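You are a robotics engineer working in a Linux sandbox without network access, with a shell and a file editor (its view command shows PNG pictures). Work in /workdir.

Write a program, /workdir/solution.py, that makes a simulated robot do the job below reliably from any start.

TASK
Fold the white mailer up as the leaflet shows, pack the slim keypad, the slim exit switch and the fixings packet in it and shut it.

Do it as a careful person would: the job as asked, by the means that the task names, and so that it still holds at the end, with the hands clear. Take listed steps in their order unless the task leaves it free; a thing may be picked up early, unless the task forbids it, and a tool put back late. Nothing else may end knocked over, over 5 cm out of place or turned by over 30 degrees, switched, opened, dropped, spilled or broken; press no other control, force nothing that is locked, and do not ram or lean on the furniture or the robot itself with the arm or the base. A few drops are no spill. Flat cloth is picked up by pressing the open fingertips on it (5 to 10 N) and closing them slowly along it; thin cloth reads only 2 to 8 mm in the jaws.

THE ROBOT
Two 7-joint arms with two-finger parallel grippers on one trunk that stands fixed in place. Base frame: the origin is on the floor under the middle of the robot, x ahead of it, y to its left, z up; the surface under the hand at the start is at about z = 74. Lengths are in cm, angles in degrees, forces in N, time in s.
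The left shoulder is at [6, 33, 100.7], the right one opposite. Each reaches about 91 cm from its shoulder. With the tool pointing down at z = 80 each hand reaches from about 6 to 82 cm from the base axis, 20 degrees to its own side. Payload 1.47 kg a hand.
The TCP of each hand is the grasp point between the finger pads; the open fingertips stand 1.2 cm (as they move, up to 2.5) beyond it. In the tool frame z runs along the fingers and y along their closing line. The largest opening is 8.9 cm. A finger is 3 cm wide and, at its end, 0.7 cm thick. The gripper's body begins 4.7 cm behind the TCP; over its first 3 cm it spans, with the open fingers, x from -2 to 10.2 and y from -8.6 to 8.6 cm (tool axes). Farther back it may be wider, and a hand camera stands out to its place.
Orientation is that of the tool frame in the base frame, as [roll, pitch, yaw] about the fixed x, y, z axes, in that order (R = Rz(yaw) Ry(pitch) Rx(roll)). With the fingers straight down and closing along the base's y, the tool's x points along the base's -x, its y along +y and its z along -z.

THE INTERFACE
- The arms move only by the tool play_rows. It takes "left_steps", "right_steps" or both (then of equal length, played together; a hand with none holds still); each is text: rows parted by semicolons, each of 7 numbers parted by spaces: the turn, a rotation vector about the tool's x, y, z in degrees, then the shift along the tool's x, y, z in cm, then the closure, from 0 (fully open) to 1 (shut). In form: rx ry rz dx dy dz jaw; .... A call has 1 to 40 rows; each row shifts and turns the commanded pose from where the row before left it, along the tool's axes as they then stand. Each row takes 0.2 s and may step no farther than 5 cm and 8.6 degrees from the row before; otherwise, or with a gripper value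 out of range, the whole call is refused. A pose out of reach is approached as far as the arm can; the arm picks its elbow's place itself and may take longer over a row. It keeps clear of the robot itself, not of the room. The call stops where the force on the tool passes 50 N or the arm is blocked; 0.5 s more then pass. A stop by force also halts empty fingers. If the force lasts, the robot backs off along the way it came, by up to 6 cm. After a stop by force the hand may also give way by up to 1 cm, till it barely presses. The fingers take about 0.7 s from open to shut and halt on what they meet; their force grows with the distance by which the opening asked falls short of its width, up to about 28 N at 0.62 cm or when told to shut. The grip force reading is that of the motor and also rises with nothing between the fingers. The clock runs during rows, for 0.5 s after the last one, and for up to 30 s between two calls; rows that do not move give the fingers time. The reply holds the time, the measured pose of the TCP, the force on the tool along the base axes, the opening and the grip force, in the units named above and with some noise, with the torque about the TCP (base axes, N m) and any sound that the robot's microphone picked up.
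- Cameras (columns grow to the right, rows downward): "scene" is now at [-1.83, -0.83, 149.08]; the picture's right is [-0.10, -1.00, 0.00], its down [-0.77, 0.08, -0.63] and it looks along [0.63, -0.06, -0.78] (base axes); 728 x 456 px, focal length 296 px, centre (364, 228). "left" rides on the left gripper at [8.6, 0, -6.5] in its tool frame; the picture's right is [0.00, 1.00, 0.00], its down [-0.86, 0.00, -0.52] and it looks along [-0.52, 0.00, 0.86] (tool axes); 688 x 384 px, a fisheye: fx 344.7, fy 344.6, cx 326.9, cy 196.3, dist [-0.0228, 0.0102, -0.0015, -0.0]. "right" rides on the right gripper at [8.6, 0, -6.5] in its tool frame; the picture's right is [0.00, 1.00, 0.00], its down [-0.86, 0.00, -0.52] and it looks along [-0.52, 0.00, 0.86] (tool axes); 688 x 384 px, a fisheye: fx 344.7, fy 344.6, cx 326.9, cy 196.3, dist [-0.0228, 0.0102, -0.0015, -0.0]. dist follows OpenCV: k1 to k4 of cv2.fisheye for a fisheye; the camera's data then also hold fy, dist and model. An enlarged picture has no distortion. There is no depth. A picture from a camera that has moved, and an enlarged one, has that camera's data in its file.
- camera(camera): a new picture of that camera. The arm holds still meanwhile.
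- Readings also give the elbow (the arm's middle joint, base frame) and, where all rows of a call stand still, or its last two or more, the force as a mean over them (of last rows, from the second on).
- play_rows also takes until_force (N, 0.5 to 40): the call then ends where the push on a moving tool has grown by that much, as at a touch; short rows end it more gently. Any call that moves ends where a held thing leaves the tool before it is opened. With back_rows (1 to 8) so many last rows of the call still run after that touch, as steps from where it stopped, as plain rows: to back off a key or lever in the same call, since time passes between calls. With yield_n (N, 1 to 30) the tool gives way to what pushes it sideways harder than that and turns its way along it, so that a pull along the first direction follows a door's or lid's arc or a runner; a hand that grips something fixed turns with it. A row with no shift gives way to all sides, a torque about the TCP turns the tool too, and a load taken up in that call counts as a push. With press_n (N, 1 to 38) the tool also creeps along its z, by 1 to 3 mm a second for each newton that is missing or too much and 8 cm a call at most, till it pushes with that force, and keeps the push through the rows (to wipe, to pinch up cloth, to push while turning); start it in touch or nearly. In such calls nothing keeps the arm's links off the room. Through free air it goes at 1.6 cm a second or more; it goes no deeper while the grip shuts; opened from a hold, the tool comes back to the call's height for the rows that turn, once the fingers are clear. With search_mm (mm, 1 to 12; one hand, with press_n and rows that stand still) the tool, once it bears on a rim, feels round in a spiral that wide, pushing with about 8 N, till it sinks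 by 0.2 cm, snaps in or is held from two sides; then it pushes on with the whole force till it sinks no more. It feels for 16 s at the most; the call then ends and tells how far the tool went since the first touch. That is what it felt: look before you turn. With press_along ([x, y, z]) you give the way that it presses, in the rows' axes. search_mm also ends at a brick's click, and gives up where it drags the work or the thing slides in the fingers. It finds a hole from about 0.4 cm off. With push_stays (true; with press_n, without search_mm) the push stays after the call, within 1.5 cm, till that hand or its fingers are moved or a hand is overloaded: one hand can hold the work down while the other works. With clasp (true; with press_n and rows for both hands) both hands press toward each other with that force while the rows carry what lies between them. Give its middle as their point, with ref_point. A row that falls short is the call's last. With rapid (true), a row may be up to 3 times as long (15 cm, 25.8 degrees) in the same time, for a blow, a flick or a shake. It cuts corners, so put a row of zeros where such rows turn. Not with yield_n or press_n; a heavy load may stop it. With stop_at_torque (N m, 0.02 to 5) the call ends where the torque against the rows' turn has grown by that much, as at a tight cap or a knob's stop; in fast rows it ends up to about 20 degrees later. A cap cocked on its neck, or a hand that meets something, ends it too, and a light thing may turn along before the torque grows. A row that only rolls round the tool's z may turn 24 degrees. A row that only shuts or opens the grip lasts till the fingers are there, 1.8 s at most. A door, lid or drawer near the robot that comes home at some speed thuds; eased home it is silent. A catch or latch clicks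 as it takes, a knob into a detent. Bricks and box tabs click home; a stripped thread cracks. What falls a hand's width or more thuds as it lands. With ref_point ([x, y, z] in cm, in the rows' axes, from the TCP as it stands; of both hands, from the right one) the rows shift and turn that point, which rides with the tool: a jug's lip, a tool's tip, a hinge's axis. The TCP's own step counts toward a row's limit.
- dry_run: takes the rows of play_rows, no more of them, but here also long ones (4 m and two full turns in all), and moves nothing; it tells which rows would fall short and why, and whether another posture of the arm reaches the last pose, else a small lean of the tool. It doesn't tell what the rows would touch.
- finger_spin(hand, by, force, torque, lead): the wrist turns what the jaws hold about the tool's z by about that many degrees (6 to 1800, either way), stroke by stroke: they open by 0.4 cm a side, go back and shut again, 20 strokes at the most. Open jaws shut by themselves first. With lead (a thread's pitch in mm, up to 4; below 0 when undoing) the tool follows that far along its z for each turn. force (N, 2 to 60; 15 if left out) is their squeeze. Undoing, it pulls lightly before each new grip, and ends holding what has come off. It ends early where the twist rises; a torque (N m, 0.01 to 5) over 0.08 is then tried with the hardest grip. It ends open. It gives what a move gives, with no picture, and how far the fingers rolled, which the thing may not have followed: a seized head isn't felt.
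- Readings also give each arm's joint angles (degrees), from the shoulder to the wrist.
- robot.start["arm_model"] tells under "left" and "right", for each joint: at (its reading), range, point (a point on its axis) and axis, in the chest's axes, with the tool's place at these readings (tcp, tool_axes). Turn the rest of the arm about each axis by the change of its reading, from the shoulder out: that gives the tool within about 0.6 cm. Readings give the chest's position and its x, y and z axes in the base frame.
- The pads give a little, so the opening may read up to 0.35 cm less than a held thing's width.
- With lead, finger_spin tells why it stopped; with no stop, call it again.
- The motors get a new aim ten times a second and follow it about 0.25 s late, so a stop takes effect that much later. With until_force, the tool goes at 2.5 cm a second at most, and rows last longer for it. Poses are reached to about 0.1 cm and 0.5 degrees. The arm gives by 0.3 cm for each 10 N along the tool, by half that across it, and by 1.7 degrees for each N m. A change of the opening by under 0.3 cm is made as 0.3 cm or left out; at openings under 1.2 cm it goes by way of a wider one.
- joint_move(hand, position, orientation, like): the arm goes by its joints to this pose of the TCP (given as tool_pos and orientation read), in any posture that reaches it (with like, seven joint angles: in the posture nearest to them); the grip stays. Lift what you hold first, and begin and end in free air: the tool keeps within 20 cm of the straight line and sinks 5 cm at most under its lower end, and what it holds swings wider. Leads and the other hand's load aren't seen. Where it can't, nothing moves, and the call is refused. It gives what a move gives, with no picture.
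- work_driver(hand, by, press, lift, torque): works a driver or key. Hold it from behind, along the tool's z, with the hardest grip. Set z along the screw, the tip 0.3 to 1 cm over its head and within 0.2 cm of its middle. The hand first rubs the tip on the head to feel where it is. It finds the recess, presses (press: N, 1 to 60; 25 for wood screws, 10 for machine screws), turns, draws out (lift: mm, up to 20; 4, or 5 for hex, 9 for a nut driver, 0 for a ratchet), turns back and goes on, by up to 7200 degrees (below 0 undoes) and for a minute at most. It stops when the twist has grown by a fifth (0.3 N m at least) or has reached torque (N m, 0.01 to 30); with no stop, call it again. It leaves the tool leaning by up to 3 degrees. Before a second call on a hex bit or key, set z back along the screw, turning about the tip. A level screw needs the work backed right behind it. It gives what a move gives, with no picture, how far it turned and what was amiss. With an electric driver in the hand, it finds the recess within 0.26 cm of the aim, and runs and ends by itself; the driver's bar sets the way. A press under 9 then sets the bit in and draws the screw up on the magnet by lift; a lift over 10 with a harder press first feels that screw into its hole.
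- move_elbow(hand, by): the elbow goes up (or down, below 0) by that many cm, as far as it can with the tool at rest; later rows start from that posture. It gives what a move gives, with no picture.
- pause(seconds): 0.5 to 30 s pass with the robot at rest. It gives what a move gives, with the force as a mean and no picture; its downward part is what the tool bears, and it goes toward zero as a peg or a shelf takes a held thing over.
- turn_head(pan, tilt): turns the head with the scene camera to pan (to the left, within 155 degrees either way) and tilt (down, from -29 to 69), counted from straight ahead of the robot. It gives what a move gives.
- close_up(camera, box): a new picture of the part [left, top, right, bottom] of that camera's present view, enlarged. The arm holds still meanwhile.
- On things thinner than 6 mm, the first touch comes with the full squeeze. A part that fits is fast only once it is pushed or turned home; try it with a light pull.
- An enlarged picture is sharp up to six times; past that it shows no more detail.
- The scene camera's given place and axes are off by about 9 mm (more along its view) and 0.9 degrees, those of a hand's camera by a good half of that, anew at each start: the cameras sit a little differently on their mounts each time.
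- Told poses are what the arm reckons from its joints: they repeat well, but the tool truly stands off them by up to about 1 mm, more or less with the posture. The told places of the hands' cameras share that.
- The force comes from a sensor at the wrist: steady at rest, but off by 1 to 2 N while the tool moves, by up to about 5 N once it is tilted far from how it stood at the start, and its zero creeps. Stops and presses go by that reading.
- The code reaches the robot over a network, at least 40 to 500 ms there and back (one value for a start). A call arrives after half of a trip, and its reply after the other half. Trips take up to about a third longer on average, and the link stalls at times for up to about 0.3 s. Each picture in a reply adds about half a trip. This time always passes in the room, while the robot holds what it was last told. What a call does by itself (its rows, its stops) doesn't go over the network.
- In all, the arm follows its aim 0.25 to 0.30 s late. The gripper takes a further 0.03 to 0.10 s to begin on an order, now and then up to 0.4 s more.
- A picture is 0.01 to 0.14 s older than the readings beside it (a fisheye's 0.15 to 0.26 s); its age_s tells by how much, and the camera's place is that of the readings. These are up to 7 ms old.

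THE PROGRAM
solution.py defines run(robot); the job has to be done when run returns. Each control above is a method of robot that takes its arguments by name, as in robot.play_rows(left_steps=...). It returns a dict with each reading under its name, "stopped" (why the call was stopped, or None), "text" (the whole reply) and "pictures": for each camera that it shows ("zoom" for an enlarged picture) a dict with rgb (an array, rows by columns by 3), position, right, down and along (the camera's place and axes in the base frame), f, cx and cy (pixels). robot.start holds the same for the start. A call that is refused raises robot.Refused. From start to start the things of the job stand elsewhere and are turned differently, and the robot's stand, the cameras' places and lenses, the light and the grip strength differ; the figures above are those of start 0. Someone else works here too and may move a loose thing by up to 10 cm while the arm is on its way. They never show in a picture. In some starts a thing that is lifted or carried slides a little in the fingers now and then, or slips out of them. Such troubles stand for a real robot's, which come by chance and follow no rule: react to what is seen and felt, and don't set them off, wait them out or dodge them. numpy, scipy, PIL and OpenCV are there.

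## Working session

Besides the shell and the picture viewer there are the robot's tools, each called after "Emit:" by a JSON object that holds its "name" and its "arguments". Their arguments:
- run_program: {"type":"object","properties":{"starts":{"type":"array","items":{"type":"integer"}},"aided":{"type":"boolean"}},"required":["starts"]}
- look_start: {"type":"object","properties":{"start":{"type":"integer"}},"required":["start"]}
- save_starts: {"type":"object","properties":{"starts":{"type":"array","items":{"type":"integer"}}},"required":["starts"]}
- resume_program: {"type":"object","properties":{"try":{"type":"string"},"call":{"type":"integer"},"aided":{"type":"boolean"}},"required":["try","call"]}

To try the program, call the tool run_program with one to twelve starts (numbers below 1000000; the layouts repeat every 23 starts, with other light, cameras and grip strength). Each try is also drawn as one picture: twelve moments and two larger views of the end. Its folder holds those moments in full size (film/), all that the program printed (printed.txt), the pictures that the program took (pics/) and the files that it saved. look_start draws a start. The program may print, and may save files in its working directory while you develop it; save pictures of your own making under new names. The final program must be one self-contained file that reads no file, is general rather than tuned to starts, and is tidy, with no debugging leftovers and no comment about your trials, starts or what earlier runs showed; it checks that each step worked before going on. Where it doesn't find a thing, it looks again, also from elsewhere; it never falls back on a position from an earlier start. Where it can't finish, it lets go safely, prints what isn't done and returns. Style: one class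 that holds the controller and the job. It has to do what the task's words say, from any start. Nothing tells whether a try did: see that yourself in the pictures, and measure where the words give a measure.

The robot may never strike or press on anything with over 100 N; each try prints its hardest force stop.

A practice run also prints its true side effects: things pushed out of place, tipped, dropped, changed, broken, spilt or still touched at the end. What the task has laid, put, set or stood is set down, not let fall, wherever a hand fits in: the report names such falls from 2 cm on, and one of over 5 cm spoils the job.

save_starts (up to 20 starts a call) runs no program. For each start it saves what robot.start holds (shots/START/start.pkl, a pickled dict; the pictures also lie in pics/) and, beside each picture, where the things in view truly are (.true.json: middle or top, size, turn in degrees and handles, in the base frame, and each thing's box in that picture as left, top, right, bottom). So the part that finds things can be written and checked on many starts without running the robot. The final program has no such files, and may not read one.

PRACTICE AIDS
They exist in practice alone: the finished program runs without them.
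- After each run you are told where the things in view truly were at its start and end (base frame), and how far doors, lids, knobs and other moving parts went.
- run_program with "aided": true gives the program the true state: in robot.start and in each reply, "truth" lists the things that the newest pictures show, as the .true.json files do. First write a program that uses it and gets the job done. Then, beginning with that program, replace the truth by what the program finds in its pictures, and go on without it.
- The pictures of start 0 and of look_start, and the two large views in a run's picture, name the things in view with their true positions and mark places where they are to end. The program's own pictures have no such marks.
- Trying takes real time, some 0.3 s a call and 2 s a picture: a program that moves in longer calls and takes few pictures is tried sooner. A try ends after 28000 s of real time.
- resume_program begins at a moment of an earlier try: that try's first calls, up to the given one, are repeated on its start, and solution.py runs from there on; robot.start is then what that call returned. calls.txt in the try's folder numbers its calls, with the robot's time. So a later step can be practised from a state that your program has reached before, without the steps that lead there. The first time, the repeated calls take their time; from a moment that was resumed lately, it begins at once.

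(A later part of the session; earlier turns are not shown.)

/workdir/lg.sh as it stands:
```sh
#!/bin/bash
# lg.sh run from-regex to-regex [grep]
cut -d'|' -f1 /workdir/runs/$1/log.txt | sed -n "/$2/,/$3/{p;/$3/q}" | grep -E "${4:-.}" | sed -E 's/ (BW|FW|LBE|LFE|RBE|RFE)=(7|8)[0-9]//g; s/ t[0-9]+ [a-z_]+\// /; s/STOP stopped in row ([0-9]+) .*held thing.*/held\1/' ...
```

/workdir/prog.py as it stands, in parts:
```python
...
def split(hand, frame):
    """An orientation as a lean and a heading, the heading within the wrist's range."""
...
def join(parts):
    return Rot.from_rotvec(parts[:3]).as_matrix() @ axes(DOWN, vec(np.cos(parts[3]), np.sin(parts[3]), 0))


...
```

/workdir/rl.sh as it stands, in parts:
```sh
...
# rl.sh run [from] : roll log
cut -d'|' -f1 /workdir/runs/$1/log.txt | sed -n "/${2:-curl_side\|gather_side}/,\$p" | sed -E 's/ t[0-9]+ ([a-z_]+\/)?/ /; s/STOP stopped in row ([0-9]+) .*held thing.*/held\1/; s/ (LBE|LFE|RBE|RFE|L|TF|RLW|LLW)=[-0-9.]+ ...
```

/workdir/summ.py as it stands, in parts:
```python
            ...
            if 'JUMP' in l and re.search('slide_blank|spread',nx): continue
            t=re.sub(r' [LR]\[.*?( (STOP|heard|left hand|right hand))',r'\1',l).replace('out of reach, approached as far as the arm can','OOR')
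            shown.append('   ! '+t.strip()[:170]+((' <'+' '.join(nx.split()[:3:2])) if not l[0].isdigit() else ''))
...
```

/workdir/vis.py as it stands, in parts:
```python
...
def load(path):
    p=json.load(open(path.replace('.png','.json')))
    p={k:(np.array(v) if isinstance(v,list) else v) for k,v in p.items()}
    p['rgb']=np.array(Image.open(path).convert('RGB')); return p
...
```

```bash
cd /workdir && for r in 48:338:344 51:305:312; do IFS=: read s a b <<<$r; echo == $s; awk -v a=$a -v b=$b '($1>=a && $1<=b) || (/JUMP/ && p) {print; p=1; next} {p=0}' runs/064_start$s/log.txt | sed -E 's/ (BW|FW|LBE|LFE|RBE|RFE|LIW|RIW|LWT|RWT|LOW|ROW|TF|L|LLW|RLW)=[-0-9.]+//g; s/ t[0-9]+ ([a-z_]+\/)?/ /; s/ F\[[^]]*\]//g' | cut -c1-220; done; echo == 51; ./lg.sh 064_start51 'STEP packing the fix' '^391 ' | grep -v -E 'aside|rise' | cut -c1-130 | head -50
```

```text
== 48
339 settle_posture:450 L[-40.9 -0.7 26.1] w8.89 g0 M 44.8 -6.8 -89.7 |  q78 -48 -58 125 -39 86 -146
340 settle_posture:451 L[-38.8 1.4 25.8] w8.89 g0 M 44.8 -6.8 -89.7 |  q-90 53 117 121 -45 90 -140
341 settle_posture:450 R[27.2 -0.9 26.1] w8.89 g0 M 44.8 -6.8 -89.7 |  q83 -54 -59 125 -44 90 -142
   JUMP white mailer [44.8, -6.8, 74.1] -> [45.3, -4.8, 74.1] yaw -83.0 tilt 0
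342 settle_posture:451 R[27.1 -2.4 25.8] w8.89 g0 M 45.3 -4.8 -83.5 |  q-90 54 117 121 -46 90 -140
343 transfer:440 L[-56.4 6.6 25.9] w8.89 g0 R[46.8 -6.1 26.1] w8.89 g0 M 45.3 -4.8 -83.0 |  q-105 62 115 114 -55 99 -162 -105 62 115 114 -55 99 -162
== 51
305 transfer:440 L[-59.6 2.6 25.9] w8.87 g0 R[44.3 -1.3 25.9] w8.87 g0 M 44.6 -7.7 -88.0 |  q72 -55 -68 114 -50 93 -166 74 -61 -66 114 -53 97 -163
307 settle_posture:450 L[-41.7 0.7 26.1] w8.87 g0 M 44.6 -7.7 -88.2 |  q78 -49 -58 125 -40 86 -146
308 settle_posture:451 L[-39.6 2.6 25.8] w8.87 g0 M 44.6 -7.7 -88.2 |  q-90 53 117 122 -45 90 -139
309 settle_posture:450 R[26.2 -1.4 25.9] w8.87 g0 M 44.6 -7.7 -88.3 |  q83 -54 -59 125 -44 90 -142
   JUMP white mailer [44.6, -7.7, 74.1] -> [42.3, -8.9, 74.1] yaw -103.0 tilt 0
310 settle_posture:451 R[21.7 8.9 25.8] w8.87 g0 M 42.3 -8.9 -103.0 |  q-90 53 117 121 -45 90 -140
311 transfer:440 L[-60.0 -11.1 26.0] w8.87 g0 R[41.4 12.2 26.0] w8.87 g0 M 42.3 -8.9 -103.0 |  q-105 63 115 114 -55 99 -162 -105 63 115 114 -55 99 -162
== 51
STEP packing the fixings packet @ 354
355 transfer:440 L[-59.9 -11.1 25.9] F[0.4 0.5 0.1] w8.65 g0 R[41.3 12.3 26.0] F[-0.2 0.3 0.0] w8.87 g0 M 42.3 -8.9 -103.0 RIW=87 
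   SEE pack:673 measure  err u 0.12 v 0.03 yaw 0.1
357 settle_posture:450 L[-42.2 -7.7 26.0] F[0.4 0.4 0.1] w8.65 g0 M 42.3 -8.9 -102.7 LIW=87 LWT=93 RIW=87 
358 settle_posture:451 L[-40.7 -5.4 25.6] F[0.4 0.2 -0.1] w8.65 g0 M 42.3 -8.9 -102.7 LIW=87 LWT=93 RIW=87 
359 settle_posture:450 R[24.1 7.3 26.0] F[0.1 0.1 0.1] w8.87 g0 M 42.3 -8.9 -103.0 RIW=87 TF=-2 
360 settle_posture:451 R[21.7 8.8 25.9] F[-0.3 0.2 0.1] w8.87 g0 M 42.3 -8.9 -103.0 RIW=87 TF=-2 
   JUMP white mailer [42.3, -8.9, 74.1] -> [56.2, -5.1, 74.2] yaw -133.0 tilt 0
   JUMP slim keypad [42.8, -5.8, 75.1] -> [59.7, -2.4, 75.2] yaw -145.0 tilt 0
   JUMP slim exit switch [41.8, -12.2, 75.1] -> [55.9, -7.6, 75.1] yaw 46.0 tilt 0
361 transfer:440 R[12.2 -7.2 3.4] F[0.7 -0.9 1.7] w0.00 g22 M 56.2 -5.1 -133.0 L=76 RIW=85 RLW=-16 RWT=95 TF=11 
362 spread:700 R[12.4 -7.4 1.1] F[0.8 -0.2 1.7] w0.00 g22 M 56.5 -5.1 -133.0 L=83 RIW=85 RLW=-21 RWT=95 TF=15 
363 spread:702 R[13.0 -7.2 3.5] F[-0.2 0.4 0.3] w5.05 g0 M 56.9 -4.9 -135.0 L=46 RIW=85 RLW=-7 RWT=95 
364 transfer:440 L[-31.9 -48.6 26.0] F[0.0 0.8 0.3] w8.65 g0 R[41.8 24.8 26.2] F[-0.5 0.1 -0.1] w8.87 g0 M 56.9 -4.9 -135.0 RLW=-7
366 transfer:440 R[24.3 25.9 8.8] F[0.0 0.3 0.3] w7.56 g0 M 56.9 -4.9 -135.0 L=46 RIW=85 RLW=-7 RWT=95 
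367 wait:341 L[-31.9 -48.6 26.0] F[0.2 0.8 -0.1] w8.65 g0 R[24.3 25.9 8.8] F[0.1 0.1 0.3] w7.56 g0 M 56.9 -4.9 -135.0 L=46 RIW=85 
369 pick:608 R[23.7 26.1 3.6] F[-0.4 -0.1 0.2] w7.56 g0 M 56.9 -4.9 -135.0 L=46 RIW=85 RLW=-7 RWT=95 
370 pick:609 R[23.7 26.1 1.1] F[-0.3 0.4 0.5] w7.56 g0 M 56.9 -4.9 -135.0 L=46 RIW=85 RLW=-7 RWT=95 
371 pick:611 R[23.6 26.2 0.4] F[0.1 0.5 0.2] w4.56 g16 M 56.9 -4.9 -135.0 L=46 RIW=85 RLW=-7 RWT=95 
372 pick:615 R[23.6 26.1 3.5] F[-0.6 0.1 -0.3] w4.56 g15 M 56.9 -4.9 -135.0 L=46 RIW=85 RLW=-7 RWT=95 
373 t896 pack:683 R[29.5 6.3 3.5] F[-0.2 0.5 -0.4] w4.56 g15 M 56.9 -4.9 -134.8 LIW=84 L=46 RIW=85 RLW=-7 RWT=95 
   WOOD pack/measure:543 0.90
   SEE pack:684 measure FAILED err u 13.21 v -7.46 yaw 31.9
RETREAT Setback('the mailer has moved')
375 transfer:440 R[23.7 26.1 7.5] F[-0.7 -0.1 -0.1] w4.12 g0 M 56.9 -4.9 -135.0 L=46 RIW=85 RLW=-7 RWT=95 held9
376 back_off:791 R[24.6 25.3 17.5] F[-0.3 0.1 0.3] w4.53 g0 M 56.9 -4.9 -135.0 LLW=-8 L=46 RIW=85 RLW=-7 RWT=95 
377 back_off:791 L[-31.9 -48.6 36.0] F[-0.1 0.8 -0.1] w8.65 g0 M 56.9 -4.9 -135.0 LLW=-8 L=46 RIW=85 RLW=-7 RWT=95 
380 settle_posture:450 R[29.7 11.4 26.0] F[0.0 0.0 0.6] w8.87 g0 M 56.9 -4.9 -135.0 L=46 RIW=85 RLW=-7 RWT=95 
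381 settle_posture:451 R[26.9 11.5 25.8] F[0.1 0.2 0.5] w8.87 g0 M 56.9 -4.9 -135.0 LLW=-8 L=46 RIW=85 RLW=-7 RWT=95 
382 settle_posture:450 L[-18.4 -36.7 25.9] F[0.0 0.6 0.1] w8.65 g0 M 56.9 -4.9 -135.0 L=46 RIW=85 RLW=-7 RWT=95 
383 settle_posture:451 L[-18.4 -33.7 25.7] F[-0.1 1.0 0.2] w8.65 g0 M 56.9 -4.9 -135.0 LLW=-8 L=46 RIW=85 RLW=-7 RWT=95 
384 transfer:440 R[41.7 24.9 26.0] F[0.1 0.2 0.3] w8.87 g0 M 56.9 -4.9 -135.0 LIW=84 LLW=-8 LWT=95 L=46 RLW=-7 
385 transfer:440 L[-31.8 -48.7 25.8] F[0.0 0.7 0.0] w8.65 g0 M 56.9 -4.9 -135.0 RLW=-7 
386 transfer:440 L[-31.9 -48.6 26.0] F[0.2 0.8 0.3] w8.65 g0 R[41.8 24.9 26.0] F[-0.3 0.0 0.2] w8.87 g0 M 56.9 -4.9 -135.0 RLW=-7 
   WOOD relocate/measure:543 0.10
   SEE find_again/relocate:1114 measure  err u 2.37 v 0.19 yaw 0.0
   JUMP white mailer [56.9, -4.9, 74.2] -> [58.7, -12.0, 74.1] yaw -142.0 tilt 0
   JUMP slim keypad [60.4, -2.4, 75.2] -> [62.2, -9.0, 75.1] yaw -153.0 tilt 0
   JUMP slim exit switch [56.4, -7.5, 75.1] -> [57.8, -13.9, 75.1] yaw 38.0 tilt 0
389 transfer:440 L[-10.2 -9.9 8.5] F[-0.0 0.6 0.4] w4.53 g0 M 58.7 -12.0 -142.0 LIW=84 LLW=-8 LWT=95 L=46 
390 pinch:753 L[-10.3 -9.9 4.5] F[0.1 0.8 0.4] w4.53 g0 M 58.7 -12.0 -142.0 LIW=84 LLW=-8 LWT=95 L=46 
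391 pinch:755 L[-10.3 -9.9 3.5] F[0.3 0.8 0.2] w0.00 g21 M 58.7 -12.0 -142.0 LIW=84 LLW=-8 LWT=95 L=46 
```

```bash
cd /workdir && python3 - <<'E'
import pickle,glob,re
s=pickle.load(open(sorted(glob.glob('shots/*/start.pkl'))[0],'rb'))
for h in ('left','right'):
    m=s['arm_model'][h]
    print(h,[j['range'] for j in m['joints']] if 'joints' in m else m.keys())
import numpy as np
# branch per step for runs
for d in sorted(glob.glob('runs/06[24]_*')):
    out=[];cur={'L':None,'R':None}
    for l in open(d+'/log.txt'):
        if l.startswith('STEP'): out.append(''.join('?' if cur[h] is None else '+' if cur[h][1]>0 else '-' for h in 'LR'))
        elif l[0].isdigit() and '|' in l:
            hs=re.findall(r' ([LR])\[',l); q=list(map(float,l.split('|')[1].replace('q','').split()))
            for i,h in enumerate(hs): cur[h]=q[7*i:7*i+7]
    print(d[5:],' '.join(out))
E
for s in 34 41 44; do grep -E 'out of reach' runs/062_start$s/log.txt | sed -E 's/ (BW|FW|LBE|LFE|RBE|RFE|LIW|RIW|LWT|RWT|LOW|ROW|TF|L|LLW|RLW)=[-0-9.]+//g; s/ F\[[^]]*\]//g; s/out of reach, approached as far as the arm can/OOR/' | cut -c1-260; done
```

```text
left dict_keys(['at', 'range', 'point', 'axis', 'slides', 'tcp', 'tool_axes'])
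right dict_keys(['at', 'range', 'point', 'axis', 'slides', 'tcp', 'tool_axes'])
062_start30 ++ ++ -- -+ -+ -+ -- -- -- ++ ++ ++ ++ ++ ++ ++ -+ -- --
062_start31 ++ ++ -- -+ -+ -+ -- -- -- -- -- -- -- -- -- -- +- ++ +-
062_start34 ++ ++ -- -+ -+ -+ -- -- -- -- -- -- ++ ++ ++ ++ -+ -- --
062_start36 ++ ++ -- -+ -+ -+ -+ -+ -+ -+ -+ ++ ++ ++ ++ ++ ++ +- ++
062_start38 ++
062_start41 ++ ++ -- -+ -+ -+ -- -- -- -- -- -- -- -- -- -- -+ -- --
062_start43 ++ ++ -- -+ -+ -+ -- -- -- -- -- -- -- -- -- -- +- ++ -+
062_start44 ++ ++ -- -+ -+ -+ -- -- -- -- -- -- ++ ++ ++ ++ ++ +- +-
062_start45 ++ ++ -- -+ -+ -+ -- -- -- -- -- ++ ++ ++ ++ ++ -+ -- --
064_start47 ++ ++ -- -+ -+ -+ -- -- -- -- -- -- ++ ++ ++ +- -+ -- --
064_start48 ++ ++ -- -+ -+ -+ -- -- -- -- -- -- ++ ++ ++ +- -+ -- --
064_start51 ++ ++ -- -+ -+ -+ -- -- -- -- -- -- ++ ++
064_start55 ++ ++ -- -+ -+ -+ -- -- -- -- -- -- ++ ++ ++ +- -+ -- --
064_start58 ++ ++ -- -+ -+ -+ -- -- -- -- -- -- ++ ++ ++ +- -+ -- --
064_start60 ++ ++ -- ++ ++ -+ -- -- -- -- ++ ++ ++ ++ ++ +- -+ --
064_start61 ++ ++ -- -+ -+ -+ -+ -+ -+ -+ ++ ++ ++ ++ ++ +- ++ +- ++
064_start62 ++ ++ -- ++ ++ ++ +- +- +- +- +- +- ++ ++ ++ ++ -+ -- --
064_start63 ++ ++ -- -+ -+ -+ -- -- -- -- -- -- ++ ++ ++ +- -+ -- --
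319 t862 pick/transfer:440 L[-41.9 13.8 16.0] w7.88 g0 M 44.1 -6.0 -92.3 left hand OOR: row 16 (row 16: joint 6 at its end (1 is at the shoulder); short by 1.7 cm and 7.0 degrees) |  q-172 -67 132 30 -142 -95 89
RETREAT Setback('a pose is out of reach')
321 t866 retreat/back_off:791 L[-41.7 13.9 16.7] w7.42 g0 M 44.1 -6.0 -92.0 left hand OOR: row 4 (row 4: joint 1, 6 at its end (1 is at the shoulder); short by 1.6 cm and 0.0 degrees) |  q-174 -66 140 27 -149 -96 91
323 t868 retreat/rise:1111 L[-41.6 13.7 17.8] w7.42 g0 M 44.1 -6.0 -92.0 left hand OOR: row 1 (row 1: joint 1, 6 at its end (1 is at the shoulder); short by 1.2 cm and 0.0 degrees) |  q-174 -64 144 29 -153 -95 92
382 t919 change_hold/hold_rim:778 L[-24.4 -1.9 13.5] w5.29 g0 M 45.0 -6.8 -93.1 left hand OOR: row 31 (row 31: joint 6, 7 at its end (1 is at the shoulder); short by 0.2 cm and 7.0 degree |  q-119 -59 94 117 -101 -95 175
RETREAT Setback('a pose is out of reach')
385 t923 retreat/back_off:791 L[-25.4 -1.9 15.6] w6.00 g0 M 45.0 -6.8 -92.9 left hand OOR: row 5 (row 5: joint 6, 7 at its end (1 is at the shoulder); short by 2.0 cm and 1.0 degrees) |  q-120 -56 93 116 -104 -95 175
387 t926 retreat/rise:1111 L[-25.4 -2.0 16.0] w6.00 g0 M 45.0 -6.8 -93.0 left hand OOR: row 1 (row 1: joint 6, 7 at its end (1 is at the shoulder); short by 1.6 cm and 0.0 degrees) |  q-119 -56 93 116 -105 -95 175
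35 t72 retreat/rise:1111 R[18.1 24.6 19.2] w4.47 g0 M 56.2 -2.8 -114.0  right hand OOR: row 5 (row 5: the arm is stretched; short by 2.3 cm and 0.0 degrees) |  q-5 65 52 22 -47 108 -5
337 t834 pick/transfer:440 L[-53.0 15.0 17.1] w7.93 g0 M 44.1 -7.0 -93.0  left hand OOR: row 7 (row 7: joint 1, 6 at its end (1 is at the shoulder); short by 2.8 cm and 1.0 degrees) |  q-176 -70 99 40 -107 -95 -35
RETREAT Setback('a pose is out of reach')
339 t838 retreat/back_off:791 L[-52.9 14.8 18.3] w7.44 g0 M 44.1 -7.0 -93.0  left hand OOR: row 4 (row 4: joint 1, 6 at its end (1 is at the shoulder); short by 1.0 cm and 0.0 degrees) |  q-175 -69 98 40 -107 -96 -35
341 t839 retreat/rise:1111 L[-52.8 14.6 19.2] w7.44 g0 M 44.1 -7.0 -93.0  left hand OOR: row 1 (row 1: joint 1, 6 at its end (1 is at the shoulder); short by 1.0 cm and 0.0 degrees) |  q-176 -68 101 40 -109 -96 -34
```

```bash
cd /workdir && python3 - <<'E'
import pickle,glob,re
s=pickle.load(open(sorted(glob.glob('shots/*/start.pkl'))[0],'rb'))
print(s['arm_model']['left']['range'])
for d in sorted(glob.glob('runs/06[24]_*')):
    out=[];cur={'L':None,'R':None}
    for l in open(d+'/log.txt'):
        if l[0].isdigit() and '|' in l:
            hs=re.findall(r' ([LR])\[',l); q=list(map(float,l.split('|')[1].replace('q','').split()))
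            for i,h in enumerate(hs):
                n=q[7*i:7*i+7]
                if cur[h] and (n[5]<0)!=(cur[h][5]<0): out.append('%s%s:%s'%(h,'-' if n[5]<0 else '+',l.split()[2].split('/')[-1][-14:]))
                cur[h]=n
    print(d[5:],' '.join(out))
E
```

```text
[[-175.0, 175.0], [-116.0, 118.0], [-175.0, 175.0], [-3.0, 181.0], [-175.0, 175.0], [-95.0, 178.0], [-175.0, 175.0]]
062_start30 L-:aise_front:855 L+:le_posture:451 R-:fold_flap:1013 R+:fold_flap:1018
062_start31 R-:fold_flap:1013 R+:fold_flap:1018
062_start34 L-:aise_front:855 L+:le_posture:451 R-:fold_flap:1013 R+:fold_flap:1018
062_start36 R-:fold_flap:1013 R+:fold_flap:1018
062_start38 
062_start41 L-:aise_front:855 L+:le_posture:451 R-:fold_flap:1013 R+:fold_flap:1018
062_start43 R-:fold_flap:1013 R+:fold_flap:1018
062_start44 L-:aise_front:855 L+:le_posture:451 R-:fold_flap:1013 R+:fold_flap:1018
062_start45 R-:fold_flap:1013 R+:fold_flap:1018
064_start47 R-:fold_flap:1014 R+:fold_flap:1019
064_start48 R-:fold_flap:1014 R+:fold_flap:1019
064_start51 
064_start55 R-:fold_flap:1014 R+:fold_flap:1019
064_start58 R-:fold_flap:1014 R+:fold_flap:1019
064_start60 L-:aise_front:855 L+:aise_front:861 R-:fold_flap:1014 R+:fold_flap:1019
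064_start61 L-:aise_front:855 L+:le_posture:451 R-:fold_flap:1014 R+:fold_flap:1018
064_start62 L-:aise_front:855 L+:aise_front:861 R-:fold_flap:1014 R+:fold_flap:1019
064_start63 R-:fold_flap:1014 R+:fold_flap:1019
```

```bash
cd /workdir && q() { grep -E "$2" runs/$1/log.txt | grep ' L\[' | sed -E 's/ t[0-9]+ ([a-z_]+\/)?/ /; s/ F\[.*\|//' | cut -c1-100; }; for r in 062_start34 062_start31; do echo == $r; sed -n '/STEP raising the left side/,/STEP packing the exit/p' runs/$r/log.txt | grep ' L\[' | sed -E 's/ t[0-9]+ ([a-z_]+\/)?/ /; s/ F\[.*\|//' | cut -c1-85 | awk 'NR%3==1' | head -16; done
```

```text
== 062_start34
278 back_off:791 L[-10.1 -0.2 9.0]  q-105 -58 109 88 -124 -75 -5
282 press:423 L[-18.5 0.1 0.3]  q-113 -58 117 105 -116 -61 -26
285 wait:341 L[-16.4 0.1 5.0]  q-109 -56 112 102 -119 -66 -20 128 -41 -105 136 -58 49
288 raise_side:912 L[-17.5 0.1 4.1]  q-147 -53 140 118 -90 -81 -70
291 raise_side:915 L[-22.0 0.0 9.3]  q-149 -47 134 118 -98 -85 -68
296 curl_side:929 L[-17.2 0.0 6.5]  q-142 -46 134 119 -96 -78 -64
299 press:423 L[-8.6 0.1 6.0]  q-108 -59 116 85 -125 -71 -2
302 curl_side:942 L[-9.1 0.0 5.3]  q-107 -60 116 87 -124 -70 -3
305 roll_side:975 L[-10.0 0.1 1.0]  q-108 -61 118 89 -122 -66 -6
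308 roll_side:980 L[-9.8 -0.4 6.5]  q-106 -58 114 87 -125 -72 -4
311 press:423 L[-9.7 -0.3 6.3]  q-106 -59 113 88 -124 -72 -4
317 transfer:440 L[-57.9 -1.1 26.0]  q-162 -40 105 84 -142 -86 -57 72 -56 -67 114 -50
323 rise:1111 L[-41.6 13.7 17.8]  q-174 -64 144 29 -153 -95 92
329 transfer:440 L[-58.0 -1.2 26.0]  q-105 63 115 114 -55 99 -162
335 transfer:440 L[-58.1 -1.1 26.1]  q-104 63 115 113 -55 99 -163 -105 63 115 113 -55
340 transfer:440 L[-57.9 -1.1 26.0]  q-105 62 115 114 -55 99 -162
== 062_start31
235 back_off:791 L[-10.3 -0.2 9.0]  q151 -36 -106 120 -42 57 -112
239 press:423 L[-18.4 -0.0 0.2]  q144 -40 -117 132 -54 41 -112
242 wait:341 L[-16.4 0.0 4.8]  q141 -37 -108 130 -48 47 -114 125 -49 -102 134 -64 56 
245 raise_side:912 L[-17.5 -0.0 4.0]  q110 -72 -112 142 -50 21 -147
248 raise_side:915 L[-22.0 0.0 9.4]  q96 -74 -100 145 -43 33 -150
253 curl_side:929 L[-17.0 -0.0 6.4]  q108 -67 -104 143 -49 25 -140
256 press:423 L[-8.6 -0.1 6.0]  q158 -39 -113 118 -45 54 -109
259 curl_side:942 L[-9.2 -0.2 5.3]  q158 -40 -113 119 -46 53 -108
262 roll_side:975 L[-9.9 -0.1 1.1]  q160 -42 -118 120 -51 50 -106
265 roll_side:980 L[-10.1 -0.3 6.5]  q154 -38 -110 119 -45 56 -110
268 press:423 L[-10.0 -0.2 6.3]  q154 -39 -110 119 -45 56 -110
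274 transfer:440 L[-59.1 1.0 26.0]  q70 -54 -68 115 -48 92 -167 74 -59 -67 114 -52 96
279 pick:609 L[-51.9 13.9 3.5]  q121 -43 -123 108 -52 60 -44
282 pick:616 L[-52.1 13.8 3.5]  q120 -44 -122 108 -52 61 -45
287 pack:686 L[-3.2 -0.5 9.5]  q162 -44 -105 113 -58 63 -96
291 transfer:440 L[-59.1 1.3 26.1]  q76 -63 -65 113 -56 100 -162
```

```bash
cd /workdir && grep -A1 JUMP runs/064_start60/log.txt | cut -d'|' -f1 | grep -E 'white mailer|^[0-9]' | sed -E 's/ F\[.*//' | cut -c1-120 | tail -12; ./lg.sh 064_start60 'STEP folding the tuck' 'pinch:75' | grep -v -E 'aside|rise|settle' | sed -E 's/ (LIW|RIW|LWT|RWT|LOW|ROW)=[-0-9.]+//g' | cut -c1-140 | head -40
```

```text
12 t26 clear_table/pick:608 R[35.7 5.2 3.5]
   JUMP white mailer [55.3, -2.8, 74.1] -> [52.3, -0.2, 74.2] yaw -118.0 tilt 0
47 t90 pick/draw_near:578 R[6.5 30.5 2.6]
   JUMP white mailer [52.3, -0.2, 74.1] -> [48.5, 5.2, 74.1] yaw -131.0 tilt 0
51 t99 pick/draw_near:578 R[7.6 30.1 2.6]
   JUMP white mailer [48.5, 5.2, 74.1] -> [45.2, -2.0, 74.1] yaw -127.0 tilt 0
87 t175 prepare/slide_blank:727 L[-10.7 1.7 0.3]
   JUMP white mailer [45.2, -2.0, 74.1] -> [42.3, -4.9, 74.1] yaw -101.0 tilt 0
88 t179 prepare/slide_blank:727 L[-10.4 0.6 0.2]
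414 t986 pack/spread:702 R[0.0 0.3 3.4]
   JUMP white mailer [44.6, -8.1, 74.1] -> [45.7, -5.3, 74.1] yaw -98.0 tilt 0
497 t1220 pinch/transfer:440 R[13.0 -3.1 8.6]
STEP folding the tuck flap @ 463
464 t1115 fold_flap:1012 R[11.2 3.6 25.9] F[-0.2 0.1 -0.4] w5.85 g0 M 44.9 -7.8 -94.0 RLW=87 
465 t1117 fold_flap:1012 R[-2.4 6.0 21.4] F[0.0 -0.3 0.1] w5.85 g0 M 44.9 -7.8 -94.0 RLW=87 
466 t1120 fold_flap:1013 R[-2.5 6.0 21.6] F[0.2 0.2 1.8] w0.32 g25 M 44.9 -7.8 -94.0 RLW=87 
467 t1125 fold_flap:1014 R[-2.5 13.2 12.9] F[-0.1 -0.2 3.0] w0.32 g25 M 44.9 -7.8 -94.0 L=-56 RLW=87 TF=139 
468 wait:341 L[-10.9 -1.9 6.0] F[-1.7 -5.1 24.4] w6.27 g8 R[-2.5 13.2 12.9] F[0.4 -0.1 2.9] w0.27 g25 M 44.9 -7.8 -94.0 L=-56 RLW=87 TF=
469 t1142 fold_flap:1018 R[-2.5 9.4 18.4] F[1.2 1.2 1.9] w0.27 g24 M 44.9 -7.8 -94.0 L=-32 RLW=87 TF=86 
470 t1144 fold_flap:1019 R[-2.5 4.7 21.8] F[0.2 0.2 -0.1] w2.99 g0 M 44.9 -7.8 -94.0 L=-32 RLW=87 TF=84 
STEP shutting the lid @ 470
   SEE shut_lid:1025 measure  err u 0.19 v -0.05 yaw 0.1
472 t1147 shut_lid:1026 R[2.9 10.2 14.7] F[-0.2 -0.3 -0.4] w8.87 g0 M 44.9 -7.8 -94.0 L=-32 RLW=87 TF=84 
473 t1152 shut_lid:1027 R[3.0 -3.2 9.9] F[0.2 0.8 3.7] w8.93 g0 M 44.9 -7.8 -93.7 L=51 TF=84 
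474 t1154 shut_lid:1028 R[3.1 -1.8 9.5] F[-0.5 -1.8 1.3] w6.32 g1 M 44.9 -7.8 -93.7 L=55 TF=110 
475 t1157 shut_lid:1029 R[3.0 -2.3 8.2] F[0.6 3.3 3.9] w6.44 g5 M 44.9 -7.8 -93.7 L=67 TF=107 
476 t1161 shut_lid:1030 R[3.0 -6.6 7.2] F[0.8 6.5 10.3] w7.40 g6 M 44.1 -8.1 -98.0 L=83 TF=96 
477 press:423 R[3.0 -6.7 7.2] F[0.2 5.6 6.4] w7.36 g5 M 44.1 -8.1 -98.0 L=83 TF=96 
478 t1165 shut_lid:1032 R[3.1 -7.2 10.8] F[-0.0 0.2 -0.4] w7.16 g0 M 44.1 -8.1 -98.1 L=76 TF=100 
479 t1168 shut_lid:1033 R[15.1 -2.7 7.3] F[0.1 0.0 -0.5] w0.00 g22 M 44.1 -8.1 -98.4 
480 wait:341 L[-11.2 -2.0 5.8] F[-2.4 -7.5 24.2] w6.27 g9 R[15.2 -2.7 7.3] F[0.1 0.0 -0.5] w0.00 g23 M 44.1 -8.1 -98.4 
481 t1174 shut_lid:1035 R[10.9 -3.0 7.3] F[0.9 0.6 -0.3] w0.00 g23 M 44.1 -8.1 -98.4 RLW=93 
RETREAT Setback('the lid stands ajar')
482 back_off:791 R[10.9 -3.7 17.4] F[-0.2 -0.0 -0.4] w4.49 g0 M 44.6 -8.1 -97.2 L=43 TF=84 
483 back_off:791 L[-13.0 -2.6 8.8] F[0.2 0.1 -0.1] w5.92 g0 M 44.6 -8.1 -97.4 L=43 TF=84 held6
484 back_off:791 L[-15.4 -2.4 14.6] F[0.3 0.0 -0.5] w5.92 g0 M 44.6 -8.1 -97.4 L=43 TF=84 
492 transfer:440 R[43.5 6.0 25.9] F[-0.2 0.1 -0.5] w8.87 g0 M 44.6 -8.1 -97.5 
493 transfer:440 L[-59.7 -6.9 26.0] F[0.1 -0.2 -0.2] w8.87 g0 M 44.6 -8.1 -97.0  
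494 transfer:440 L[-59.7 -7.0 26.0] F[0.0 -0.2 -0.4] w8.87 g0 R[43.5 5.8 26.0] F[0.0 -0.1 -0.5] w8.87 g0 M 44.6 -8.1 -97.0  
   SEE find_again/relocate:1114 measure  err u 0.11 v -0.03 yaw -0.4
   JUMP white mailer [44.6, -8.1, 74.1] -> [45.7, -5.3, 74.1] yaw -98.0 tilt 0
   JUMP slim keypad [44.4, -2.5, 75.1] -> [45.4, 0.1, 75.1] yaw 84.0 tilt 0
   JUMP slim exit switch [43.3, -13.9, 75.1] -> [44.2, -11.2, 75.1] yaw -98.0 tilt 0
   JUMP fixings packet [44.8, -8.2, 75.1] -> [45.9, -5.5, 75.1] yaw -98.0 tilt 0
497 transfer:440 R[13.0 -3.1 8.6] F[0.7 0.2 0.1] w4.49 g0 M 45.7 -5.3 -98.0 L=56 TF=84 
498 pinch:753 R[13.1 -3.0 6.3] F[0.4 0.5 0.5] w4.49 g0 M 45.7 -5.2 -98.0 L=66 TF=84 
```

```bash
cd /workdir && cut -d'|' -f1 runs/064_start60/log.txt | awk '($1>=473 && $1<=481) || ($1>=499 && $1<=560 && /shut_lid|pinch|hold_rim/)' | sed -E 's/ t[0-9]+ ([a-z_]+\/)?/ /' | cut -c1-170 | head -32; ls runs/064_start60/film | head -20; cat showm.py
```

```text
473 shut_lid:1027 R[3.0 -3.2 9.9] F[0.2 0.8 3.7] w8.93 g0 M 44.9 -7.8 -93.7 LIW=86 LWT=93 L=51 TF=84 
474 shut_lid:1028 R[3.1 -1.8 9.5] F[-0.5 -1.8 1.3] w6.32 g1 M 44.9 -7.8 -93.7 LIW=86 LWT=93 L=55 TF=110 
475 shut_lid:1029 R[3.0 -2.3 8.2] F[0.6 3.3 3.9] w6.44 g5 M 44.9 -7.8 -93.7 LIW=86 LWT=93 L=67 TF=107 
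476 shut_lid:1030 R[3.0 -6.6 7.2] F[0.8 6.5 10.3] w7.40 g6 M 44.1 -8.1 -98.0 LIW=86 LWT=93 L=83 TF=96 
477 press:423 R[3.0 -6.7 7.2] F[0.2 5.6 6.4] w7.36 g5 M 44.1 -8.1 -98.0 LIW=86 LWT=93 L=83 TF=96 
478 shut_lid:1032 R[3.1 -7.2 10.8] F[-0.0 0.2 -0.4] w7.16 g0 M 44.1 -8.1 -98.1 LIW=86 LWT=93 L=76 TF=100 
479 shut_lid:1033 R[15.1 -2.7 7.3] F[0.1 0.0 -0.5] w0.00 g22 M 44.1 -8.1 -98.4 LIW=86 LWT=93 
480 wait:341 L[-11.2 -2.0 5.8] F[-2.4 -7.5 24.2] w6.27 g9 R[15.2 -2.7 7.3] F[0.1 0.0 -0.5] w0.00 g23 M 44.1 -8.1 -98.4 LIW=86 LWT=93 
481 shut_lid:1035 R[10.9 -3.0 7.3] F[0.9 0.6 -0.3] w0.00 g23 M 44.1 -8.1 -98.4 LIW=86 LWT=93 RLW=93 
512 hold_rim:778 L[-23.9 -1.8 14.0] F[-0.1 -0.0 0.0] w5.88 g0 M 45.7 -5.1 -99.0 LIW=87 LWT=93 L=50 TF=84 
514 hold_rim:780 L[-12.7 -1.7 9.5] F[0.5 -0.0 -0.3] w5.88 g0 M 45.7 -5.1 -99.0 LIW=87 LWT=93 L=50 TF=84 
515 hold_rim:781 L[-11.0 -1.9 6.7] F[-0.4 -0.3 0.1] w5.88 g0 M 45.7 -5.1 -99.0 LIW=87 LWT=93 L=50 TF=84 
516 touch:416 L[-10.9 -1.9 6.1] F[-0.3 -0.1 0.3] w5.88 g0 M 45.7 -5.1 -99.0 LIW=87 LWT=93 L=50 TF=84 
517 press:423 L[-10.9 -1.7 6.0] F[-1.1 -6.4 25.0] w6.24 g9 M 45.7 -5.1 -99.0 LIW=87 LWT=93 L=50 TF=84 
519 shut_lid:1026 R[3.0 4.0 24.2] F[-0.2 0.4 -0.3] w8.87 g0 M 45.7 -5.1 -99.0 LIW=87 LWT=93 L=50 TF=84 
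520 shut_lid:1026 R[3.0 10.2 14.6] F[0.0 -0.1 -0.2] w8.87 g0 M 45.7 -5.1 -99.0 LIW=87 LWT=93 L=50 TF=84 
521 shut_lid:1027 R[2.9 -3.2 9.8] F[0.4 -0.2 -0.1] w8.87 g0 M 45.7 -5.2 -98.6 LIW=87 LWT=93 L=53 TF=83 
522 shut_lid:1028 R[2.8 -1.7 9.6] F[1.0 -1.5 0.2] w6.36 g1 M 45.7 -5.2 -98.6 LIW=87 LWT=93 L=55 TF=107 
523 shut_lid:1029 R[2.8 -2.4 8.2] F[-0.7 1.4 2.4] w6.39 g2 M 45.7 -5.2 -98.6 LIW=87 LWT=93 L=69 TF=103 
524 shut_lid:1030 R[2.9 -6.9 7.2] F[2.5 8.4 11.2] w7.45 g8 M 45.3 -5.3 -101.0 LIW=87 LWT=93 L=83 TF=96 
525 press:423 R[2.9 -7.1 7.2] F[-0.5 5.4 6.4] w7.33 g5 M 45.2 -5.3 -101.0 LIW=87 LWT=93 L=83 TF=96 
526 shut_lid:1032 R[3.1 -7.4 10.8] F[0.0 0.0 -0.6] w7.16 g0 M 45.2 -5.3 -101.3 LIW=87 LWT=93 L=77 TF=100 
527 shut_lid:1033 R[15.1 -3.6 7.3] F[-0.2 0.2 -0.2] w0.00 g23 M 45.3 -5.3 -101.2 LIW=87 LWT=93 
528 wait:341 L[-11.1 -1.8 5.9] F[-1.4 -6.9 25.7] w6.21 g8 R[15.1 -3.6 7.3] F[0.0 -0.1 -0.4] w0.00 g23 M 45.3 -5.3 -101.3 LIW=87 LWT=93 
529 shut_lid:1035 R[10.9 -3.8 7.2] F[0.6 0.2 -0.3] w0.00 g23 M 45.3 -5.3 -101.3 LIW=87 LWT=93 
545 hold_rim:778 L[-23.8 -1.7 14.1] F[-0.2 -0.1 0.0] w5.88 g0 M 45.4 -5.3 -101.0 LIW=87 L=44 TF=84 
547 hold_rim:780 L[-12.9 -1.7 9.4] F[0.3 0.2 -0.3] w5.88 g0 M 45.4 -5.3 -101.0 LIW=87 L=44 TF=84 
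548 hold_rim:781 L[-10.9 -1.9 6.8] F[-0.2 -0.0 -0.1] w5.88 g0 M 45.4 -5.3 -101.0 LIW=87 L=44 TF=84 
549 touch:416 L[-11.0 -1.8 6.1] F[-0.5 0.0 0.4] w5.88 g0 M 45.4 -5.3 -101.0 LIW=87 L=44 TF=84 
550 press:423 L[-10.9 -1.7 6.0] F[-1.8 -6.1 25.3] w6.24 g8 M 45.4 -5.3 -101.0 LIW=87 L=44 TF=84 
552 shut_lid:1026 R[2.9 4.0 24.2] F[-0.3 0.3 -0.9] w8.84 g0 M 45.4 -5.3 -101.0 LIW=87 L=44 TF=84 
553 shut_lid:1026 R[2.9 10.3 14.7] F[0.3 -0.1 -0.2] w8.84 g0 M 45.4 -5.3 -101.0 LIW=87 L=44 TF=84 
00_0s.png
01_48s.png
02_87s.png
03_145s.png
04_243s.png
05_346s.png
06_574s.png
07_754s.png
08_943s.png
09_1165s.png
10_1365s.png
11_1610s.png
import pickle,sys,numpy as np,cv2
from prog import *
def draw(p,w=620):
    n,where,pic,true,pose,fixes,edges=p
    im=np.ascontiguousarray(pic['rgb'].copy())
    for ps,col in ((true,(0,255,0)),(pose,(255,0,0))):
        if ps is None: continue
        for x,y in project(pic,placed(edges[:,0],ps),fixes['scene']): cv2.circle(im,(int(round(x)),int(round(y))),1,col,-1)
    cv2.putText(im,'%d %s'%(n,where[:12]),(5,18),0,0.6,(255,255,0),1)
    return cv2.resize(im,(w,int(w*im.shape[0]/im.shape[1])),interpolation=cv2.INTER_AREA)
if __name__=='__main__':
    P=pickle.load(open(f'runs/{sys.argv[1]}/pics.pkl','rb'))
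    ims=[draw(p) for p in P if p[0] in map(int,sys.argv[2:])]
    h=max(i.shape[0] for i in ims); ims=[np.pad(i,((0,h-i.shape[0]),(0,0),(0,0))) for i in ims]
    if len(ims)%2: ims.append(ims[0]*0)
    cv2.imwrite('pics/s.png',np.vstack([np.hstack(ims[i:i+2]) for i in range(0,len(ims),2)])[...,::-1])
```

View /workdir/runs/064_start60/film/09_1165s.png

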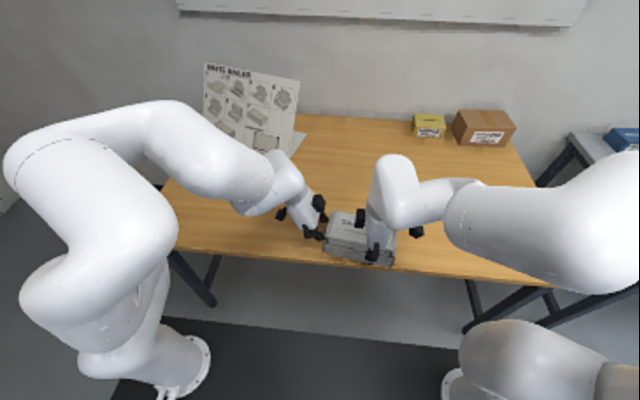

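```bash
cd /workdir && cut -d'|' -f1 runs/064_start60/log.txt | sed -n '/STEP rolling the right/,/STEP raising the left/p' | sed -E 's/ t[0-9]+ ([a-z_]+\/)?/ /; s/ (LBE|LFE|RBE|RFE|L|TF|RLW|LLW)=[-0-9.]+//g; s/ M [-0-9. ]+ / /' | cut -c1-150 | tail -14; grep -E 'INHAND|spread' runs/064_start60/log.txt | cut -c1-120
```

```text
275 curl_side:941 R[9.6 -0.2 7.0] F[0.2 0.2 0.6] w6.04 g0 RIW=17 ROW=80 RWT=78 
276 curl_side:943 R[9.3 -0.1 5.3] F[-1.3 -2.1 5.9] w6.15 g2 RIW=37 ROW=80 RWT=77 
277 roll_side:970 R[8.7 -0.0 0.8] F[-0.8 0.3 0.4] w4.17 g1 FW=86 RIW=53 RWT=97 
278 roll_side:972 R[9.7 -0.1 1.1] F[-2.8 0.0 -0.5] w1.39 g2 RIW=104 RWT=70 
279 roll_side:976 R[9.9 -0.1 1.1] F[-3.2 -0.0 -0.1] w1.04 g6 RIW=110 RWT=69 
280 roll_side:977 R[10.0 0.0 0.3] F[-0.5 0.5 0.7] w0.92 g3 BW=86 RIW=100 RWT=81 heard: click, click STOP stopped in row 6 (right hand): the held thing
281 roll_side:977 R[9.9 0.0 0.2] F[6.3 -6.2 25.7] w1.04 g6 BW=86 RIW=100 RWT=81 
282 roll_side:978 R[9.8 0.0 0.1] F[-0.8 -0.5 10.5] w1.60 g2 BW=86 RIW=100 RWT=81 
283 roll_side:981 R[10.2 -0.2 6.7] F[-0.1 -0.0 0.0] w0.00 g23 RIW=98 RWT=81 
284 touch:416 R[10.2 -0.3 6.5] F[1.0 0.4 1.4] w0.00 g22 RIW=98 RWT=81 
285 press:423 R[10.0 -0.3 6.4] F[2.5 -3.1 12.3] w0.00 g22 RIW=98 RWT=82 
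286 press:423 R[10.0 -0.3 6.3] F[5.2 -8.4 27.0] w0.00 g22 
287 roll_side:985 R[24.2 -0.1 13.0] F[0.1 0.0 -0.1] w4.05 g0 BW=86 FW=86 
STEP raising the left side @ 288
   INHAND true [ 0.1  -0.37  0.4 ] yaw -179.25092085636902 tilt 0
   INHAND seen 0.55
   INHAND true [ 0.06 -0.53  0.3 ] yaw -0.2616459582881703 tilt 0
   INHAND seen 0.40
412 t979 spread/transfer:440 R[-0.1 0.2 3.5] F[-0.5 -0.4 -0.1] w0.00 g21 M 44.8 -7.8 -93.6 LIW=86 LWT=93 |  q-38 40 74 1
413 t981 pack/spread:700 R[0.1 0.4 1.2] F[0.8 -0.5 2.3] w0.00 g21 M 44.8 -7.8 -93.6 LIW=86 LWT=93 |  q-34 42 69 130 -66 
414 t986 pack/spread:702 R[0.0 0.3 3.4] F[-0.2 -0.1 -0.1] w5.00 g0 M 44.8 -7.8 -93.7 LIW=86 LWT=93 |  q-37 39 73 131 -63
   INHAND true [0.07 0.01 0.32] yaw -0.2795601988774479 tilt 0
   INHAND seen 0.10
```

```bash
cd /workdir && python3 summ.py 062 | grep -o "inhand.*"; cat > t_inhand.py <<'E'
import pickle,sys,numpy as np,cv2
from prog import *
ims=[]
for run in sys.argv[1:]:
    P=[p for p in pickle.load(open(f'runs/{run}/pics.pkl','rb')) if 'offset_in_hand' in p[1]]
    for p in P[:3]: ims.append(p[2]['rgb'][150:384,180:480])
while len(ims)%3: ims.append(ims[0]*0)
cv2.imwrite('pics/s.png',np.vstack([np.hstack(ims[i:i+3]) for i in range(0,len(ims),3)])[...,::-1])
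E
python3 t_inhand.py 064_start60 064_start63
```

```text
inhand ['-0.19', 's0.75', '-0.32', 's0.45', '0.24', 's0.20']
inhand ['-0.13', 's0.65', '-0.34', 's0.65', '-0.44', 's-0.50']
inhand ['-0.18', 's0.70', '-0.26', 's0.80', '0.01', 's-0.05']
inhand ['-0.55', 's0.30', '-0.4', 's0.70', '-0.27', 's-0.20']
inhand []
inhand ['-0.44', 's0.75', '-0.31', 's0.55', '-0.22', 's-0.25']
inhand ['-0.3', 's0.40', '-0.27', 's0.60', '0.14', 's0.10']
inhand ['-0.59', 's0.35', '-0.24', 's0.50', '0.17', 's0.15']
inhand ['-0.21', 's0.60', '-0.18', 's0.65', '0.08', 's-0.05']
```

View /workdir/pics/s.png

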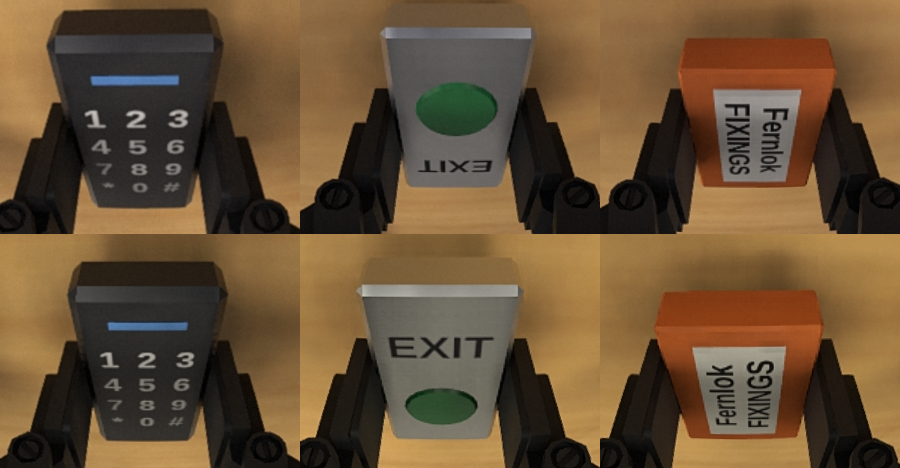

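```bash
cd /workdir && cut -d'|' -f1 runs/064_start58/log.txt | awk '($1>=356 && $1<=360) || ($1>=376 && $1<=386) || ($1>=485 && $1<=500) {print} /JUMP/' | grep -E 'pack|pick|JUMP' | sed -E 's/ t[0-9]+ ([a-z_]+\/)?/ /; s/ (BW|FW|LBE|LFE|RBE|RFE|L|TF|RLW|LLW|LIW|RIW|LWT|RWT)=[-0-9.]+//g' | cut -c1-130 | tail -22; python3 - <<'E'
import pickle,cv2,numpy as np
P=pickle.load(open('/workdir/runs/064_start58/pics.pkl','rb'))
print([(p[0],p[1][-18:]) for p in P if 355<p[0]<495])
E
```

```text
   JUMP white mailer [55.5, 1.3, 74.1] -> [51.2, -12.5, 74.1] yaw -2.0 tilt 0
   JUMP white mailer [51.1, -12.5, 74.1] -> [45.3, -12.3, 74.2] yaw -46.0 tilt 0
   JUMP white mailer [45.3, -11.7, 74.2] -> [43.2, -8.3, 74.1] yaw -79.0 tilt 0
359 pack:686 R[11.7 -0.3 9.5] F[0.2 0.1 0.2] w3.69 g0 M 44.7 -7.8 -89.1 heard: thud STOP stopped in row 9 (right hand): the held t
376 settle_posture:451 L[-39.8 1.9 25.7] F[0.0 0.2 0.2] w8.67 g0 M 44.7 -7.8 -89.2 
377 settle_posture:450 R[26.2 -1.2 26.0] F[0.2 0.1 -0.3] w8.85 g0 M 44.7 -7.8 -89.0 
378 settle_posture:451 R[24.2 0.9 25.8] F[0.0 0.2 0.2] w8.85 g0 M 44.7 -7.8 -89.0 
381 transfer:440 R[16.4 -0.6 9.0] F[0.4 0.4 -0.4] w7.11 g0 M 44.7 -7.8 -89.1 
384 pick:608 R[16.2 -0.5 3.5] F[0.3 0.4 -0.3] w7.11 g0 M 44.7 -7.8 -89.1 
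385 pick:609 R[16.2 -0.5 1.5] F[0.3 0.7 -0.2] w7.11 g0 M 44.7 -7.8 -89.1 
485 transfer:440 R[16.6 -0.5 9.0] F[0.0 0.1 -0.4] w7.11 g0 M 44.7 -7.6 -89.4 
488 pick:608 R[16.4 -0.4 3.4] F[0.3 -0.0 -0.4] w7.11 g0 M 44.7 -7.6 -89.4 
489 pick:609 R[16.4 -0.4 1.3] F[1.4 0.8 3.3] w7.11 g0 M 44.7 -7.6 -89.1 
490 pick:611 R[16.4 -0.5 0.4] F[1.0 -0.0 3.9] w4.20 g17 M 44.7 -7.6 -89.1 
491 pick:615 R[16.4 -0.6 3.3] F[0.1 0.2 -1.3] w4.20 g16 M 44.7 -7.6 -89.1 
492 pack:683 R[21.1 3.0 3.4] F[0.3 0.2 -1.1] w4.20 g16 M 44.7 -7.6 -89.1 
496 pack:686 R[3.2 -0.4 9.5] F[0.2 -0.0 -0.9] w4.20 g16 M 44.7 -7.6 -89.1 
498 pack:688 R[3.3 -0.3 0.7] F[-0.3 0.2 -0.3] w4.20 g17 M 44.7 -7.6 -89.1 
499 let_go:627 R[3.3 -0.4 3.7] F[0.2 0.2 -0.1] w4.95 g0 M 44.7 -7.6 -89.1 
   JUMP slim keypad [44.0, -4.4, 75.1] -> [43.9, -1.9, 75.1] yaw -88.0 tilt 0
   JUMP slim exit switch [44.1, -10.9, 75.1] -> [44.1, -13.7, 75.1] yaw -89.0 tilt 0
[(356, 'r_picture/zoom:461'), (358, 'd/hand_picture:465'), (371, 'e_picture/zoom:461'), (372, 'r_picture/zoom:461'), (374, 'r_picture/zoom:461'), (380, 'e_picture/zoom:461'), (383, 'k/hand_picture:465'), (397, 'e_picture/zoom:461'), (398, 'r_picture/zoom:461'), (400, 'r_picture/zoom:461'), (406, 'e_picture/zoom:461'), (409, 'k/hand_picture:465'), (423, 'e_picture/zoom:461'), (424, 'r_picture/zoom:461'), (426, 'r_picture/zoom:461'), (432, 'e_picture/zoom:461'), (435, 'k/hand_picture:465'), (449, 'e_picture/zoom:461'), (450, 'r_picture/zoom:461'), (452, 'r_picture/zoom:461'), (458, 'e_picture/zoom:461'), (461, 'k/hand_picture:465'), (475, 'e_picture/zoom:461'), (476, 'r_picture/zoom:461'), (478, 'r_picture/zoom:461'), (484, 'e_picture/zoom:461'), (487, 'k/hand_picture:465'), (493, 'r_picture/zoom:461')]
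```

```bash
cd /workdir && for d in runs/0[456]*; do [ -f $d/log.txt ] && grep -B1 "RETREAT.*slipped" $d/log.txt | grep -v -E '^--|RETREAT' | cut -d'|' -f1 | sed -E "s/ F\[.*M [-0-9. ]+//; s/ (BW|FW|LBE|LFE|RBE|RFE|L|TF|RLW|LLW|LIW|RIW|LWT|RWT)=[-0-9.]+//g; s/STOP.*//; s|^|${d:5} |"; done; ls runs | grep -c . ; cut -d'|' -f1 runs/064_start55/log.txt | awk '$1>=388 && $1<=397' | sed -E 's/ F\[.*M [-0-9. ]+//; s/ (BW|FW|LBE|LFE|RBE|RFE|L|TF|RLW|LLW|LIW|RIW|LWT|RWT)=[-0-9.]+//g' | cut -c1-120
```

```text
043_start1 358 t910 pack:656 L[-38.9 17.4 3.3]LIW=86 
051_start42 16 t36 prepare/clear_table:631 R[-0.1 62.5 3.4]
058_start27 328 t804 pack:677 L[-36.5 15.9 3.4]LIW=86 
058_start28 340 t823 pack:680 R[18.6 -0.4 7.7]TF=-4 
058_start42 322 t838 pack:677 L[-39.6 12.6 3.3]RWT=84 
064_start55 396 t927 pack:683 R[30.4 6.4 3.5]LIW=86 
064_start58 359 t865 pack:686 R[11.7 -0.3 9.5]LWT=93 heard: thud 
064_start61 16 t32 prepare/clear_table:654 R[27.0 28.5 3.4]
101
389 t918 pick/transfer:440 R[32.5 22.2 9.0]
390 t919 hand_picture/wait:341 L[-59.7 1.1 25.9]
392 t920 pack/pick:608 R[32.5 22.4 3.6]
393 t922 pack/pick:609 R[32.5 22.4 1.1]
394 t924 pack/pick:611 R[32.7 22.4 0.5]
395 t925 pack/pick:615 R[32.7 22.4 3.5]
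396 t927 pack:683 R[30.4 6.4 3.5]LIW=86 STOP stopped in row 6 (right hand): the held thing left the tool; the commanded 
397 t929 retreat/back_off:791 R[30.5 5.1 13.5]LWT=93 
```

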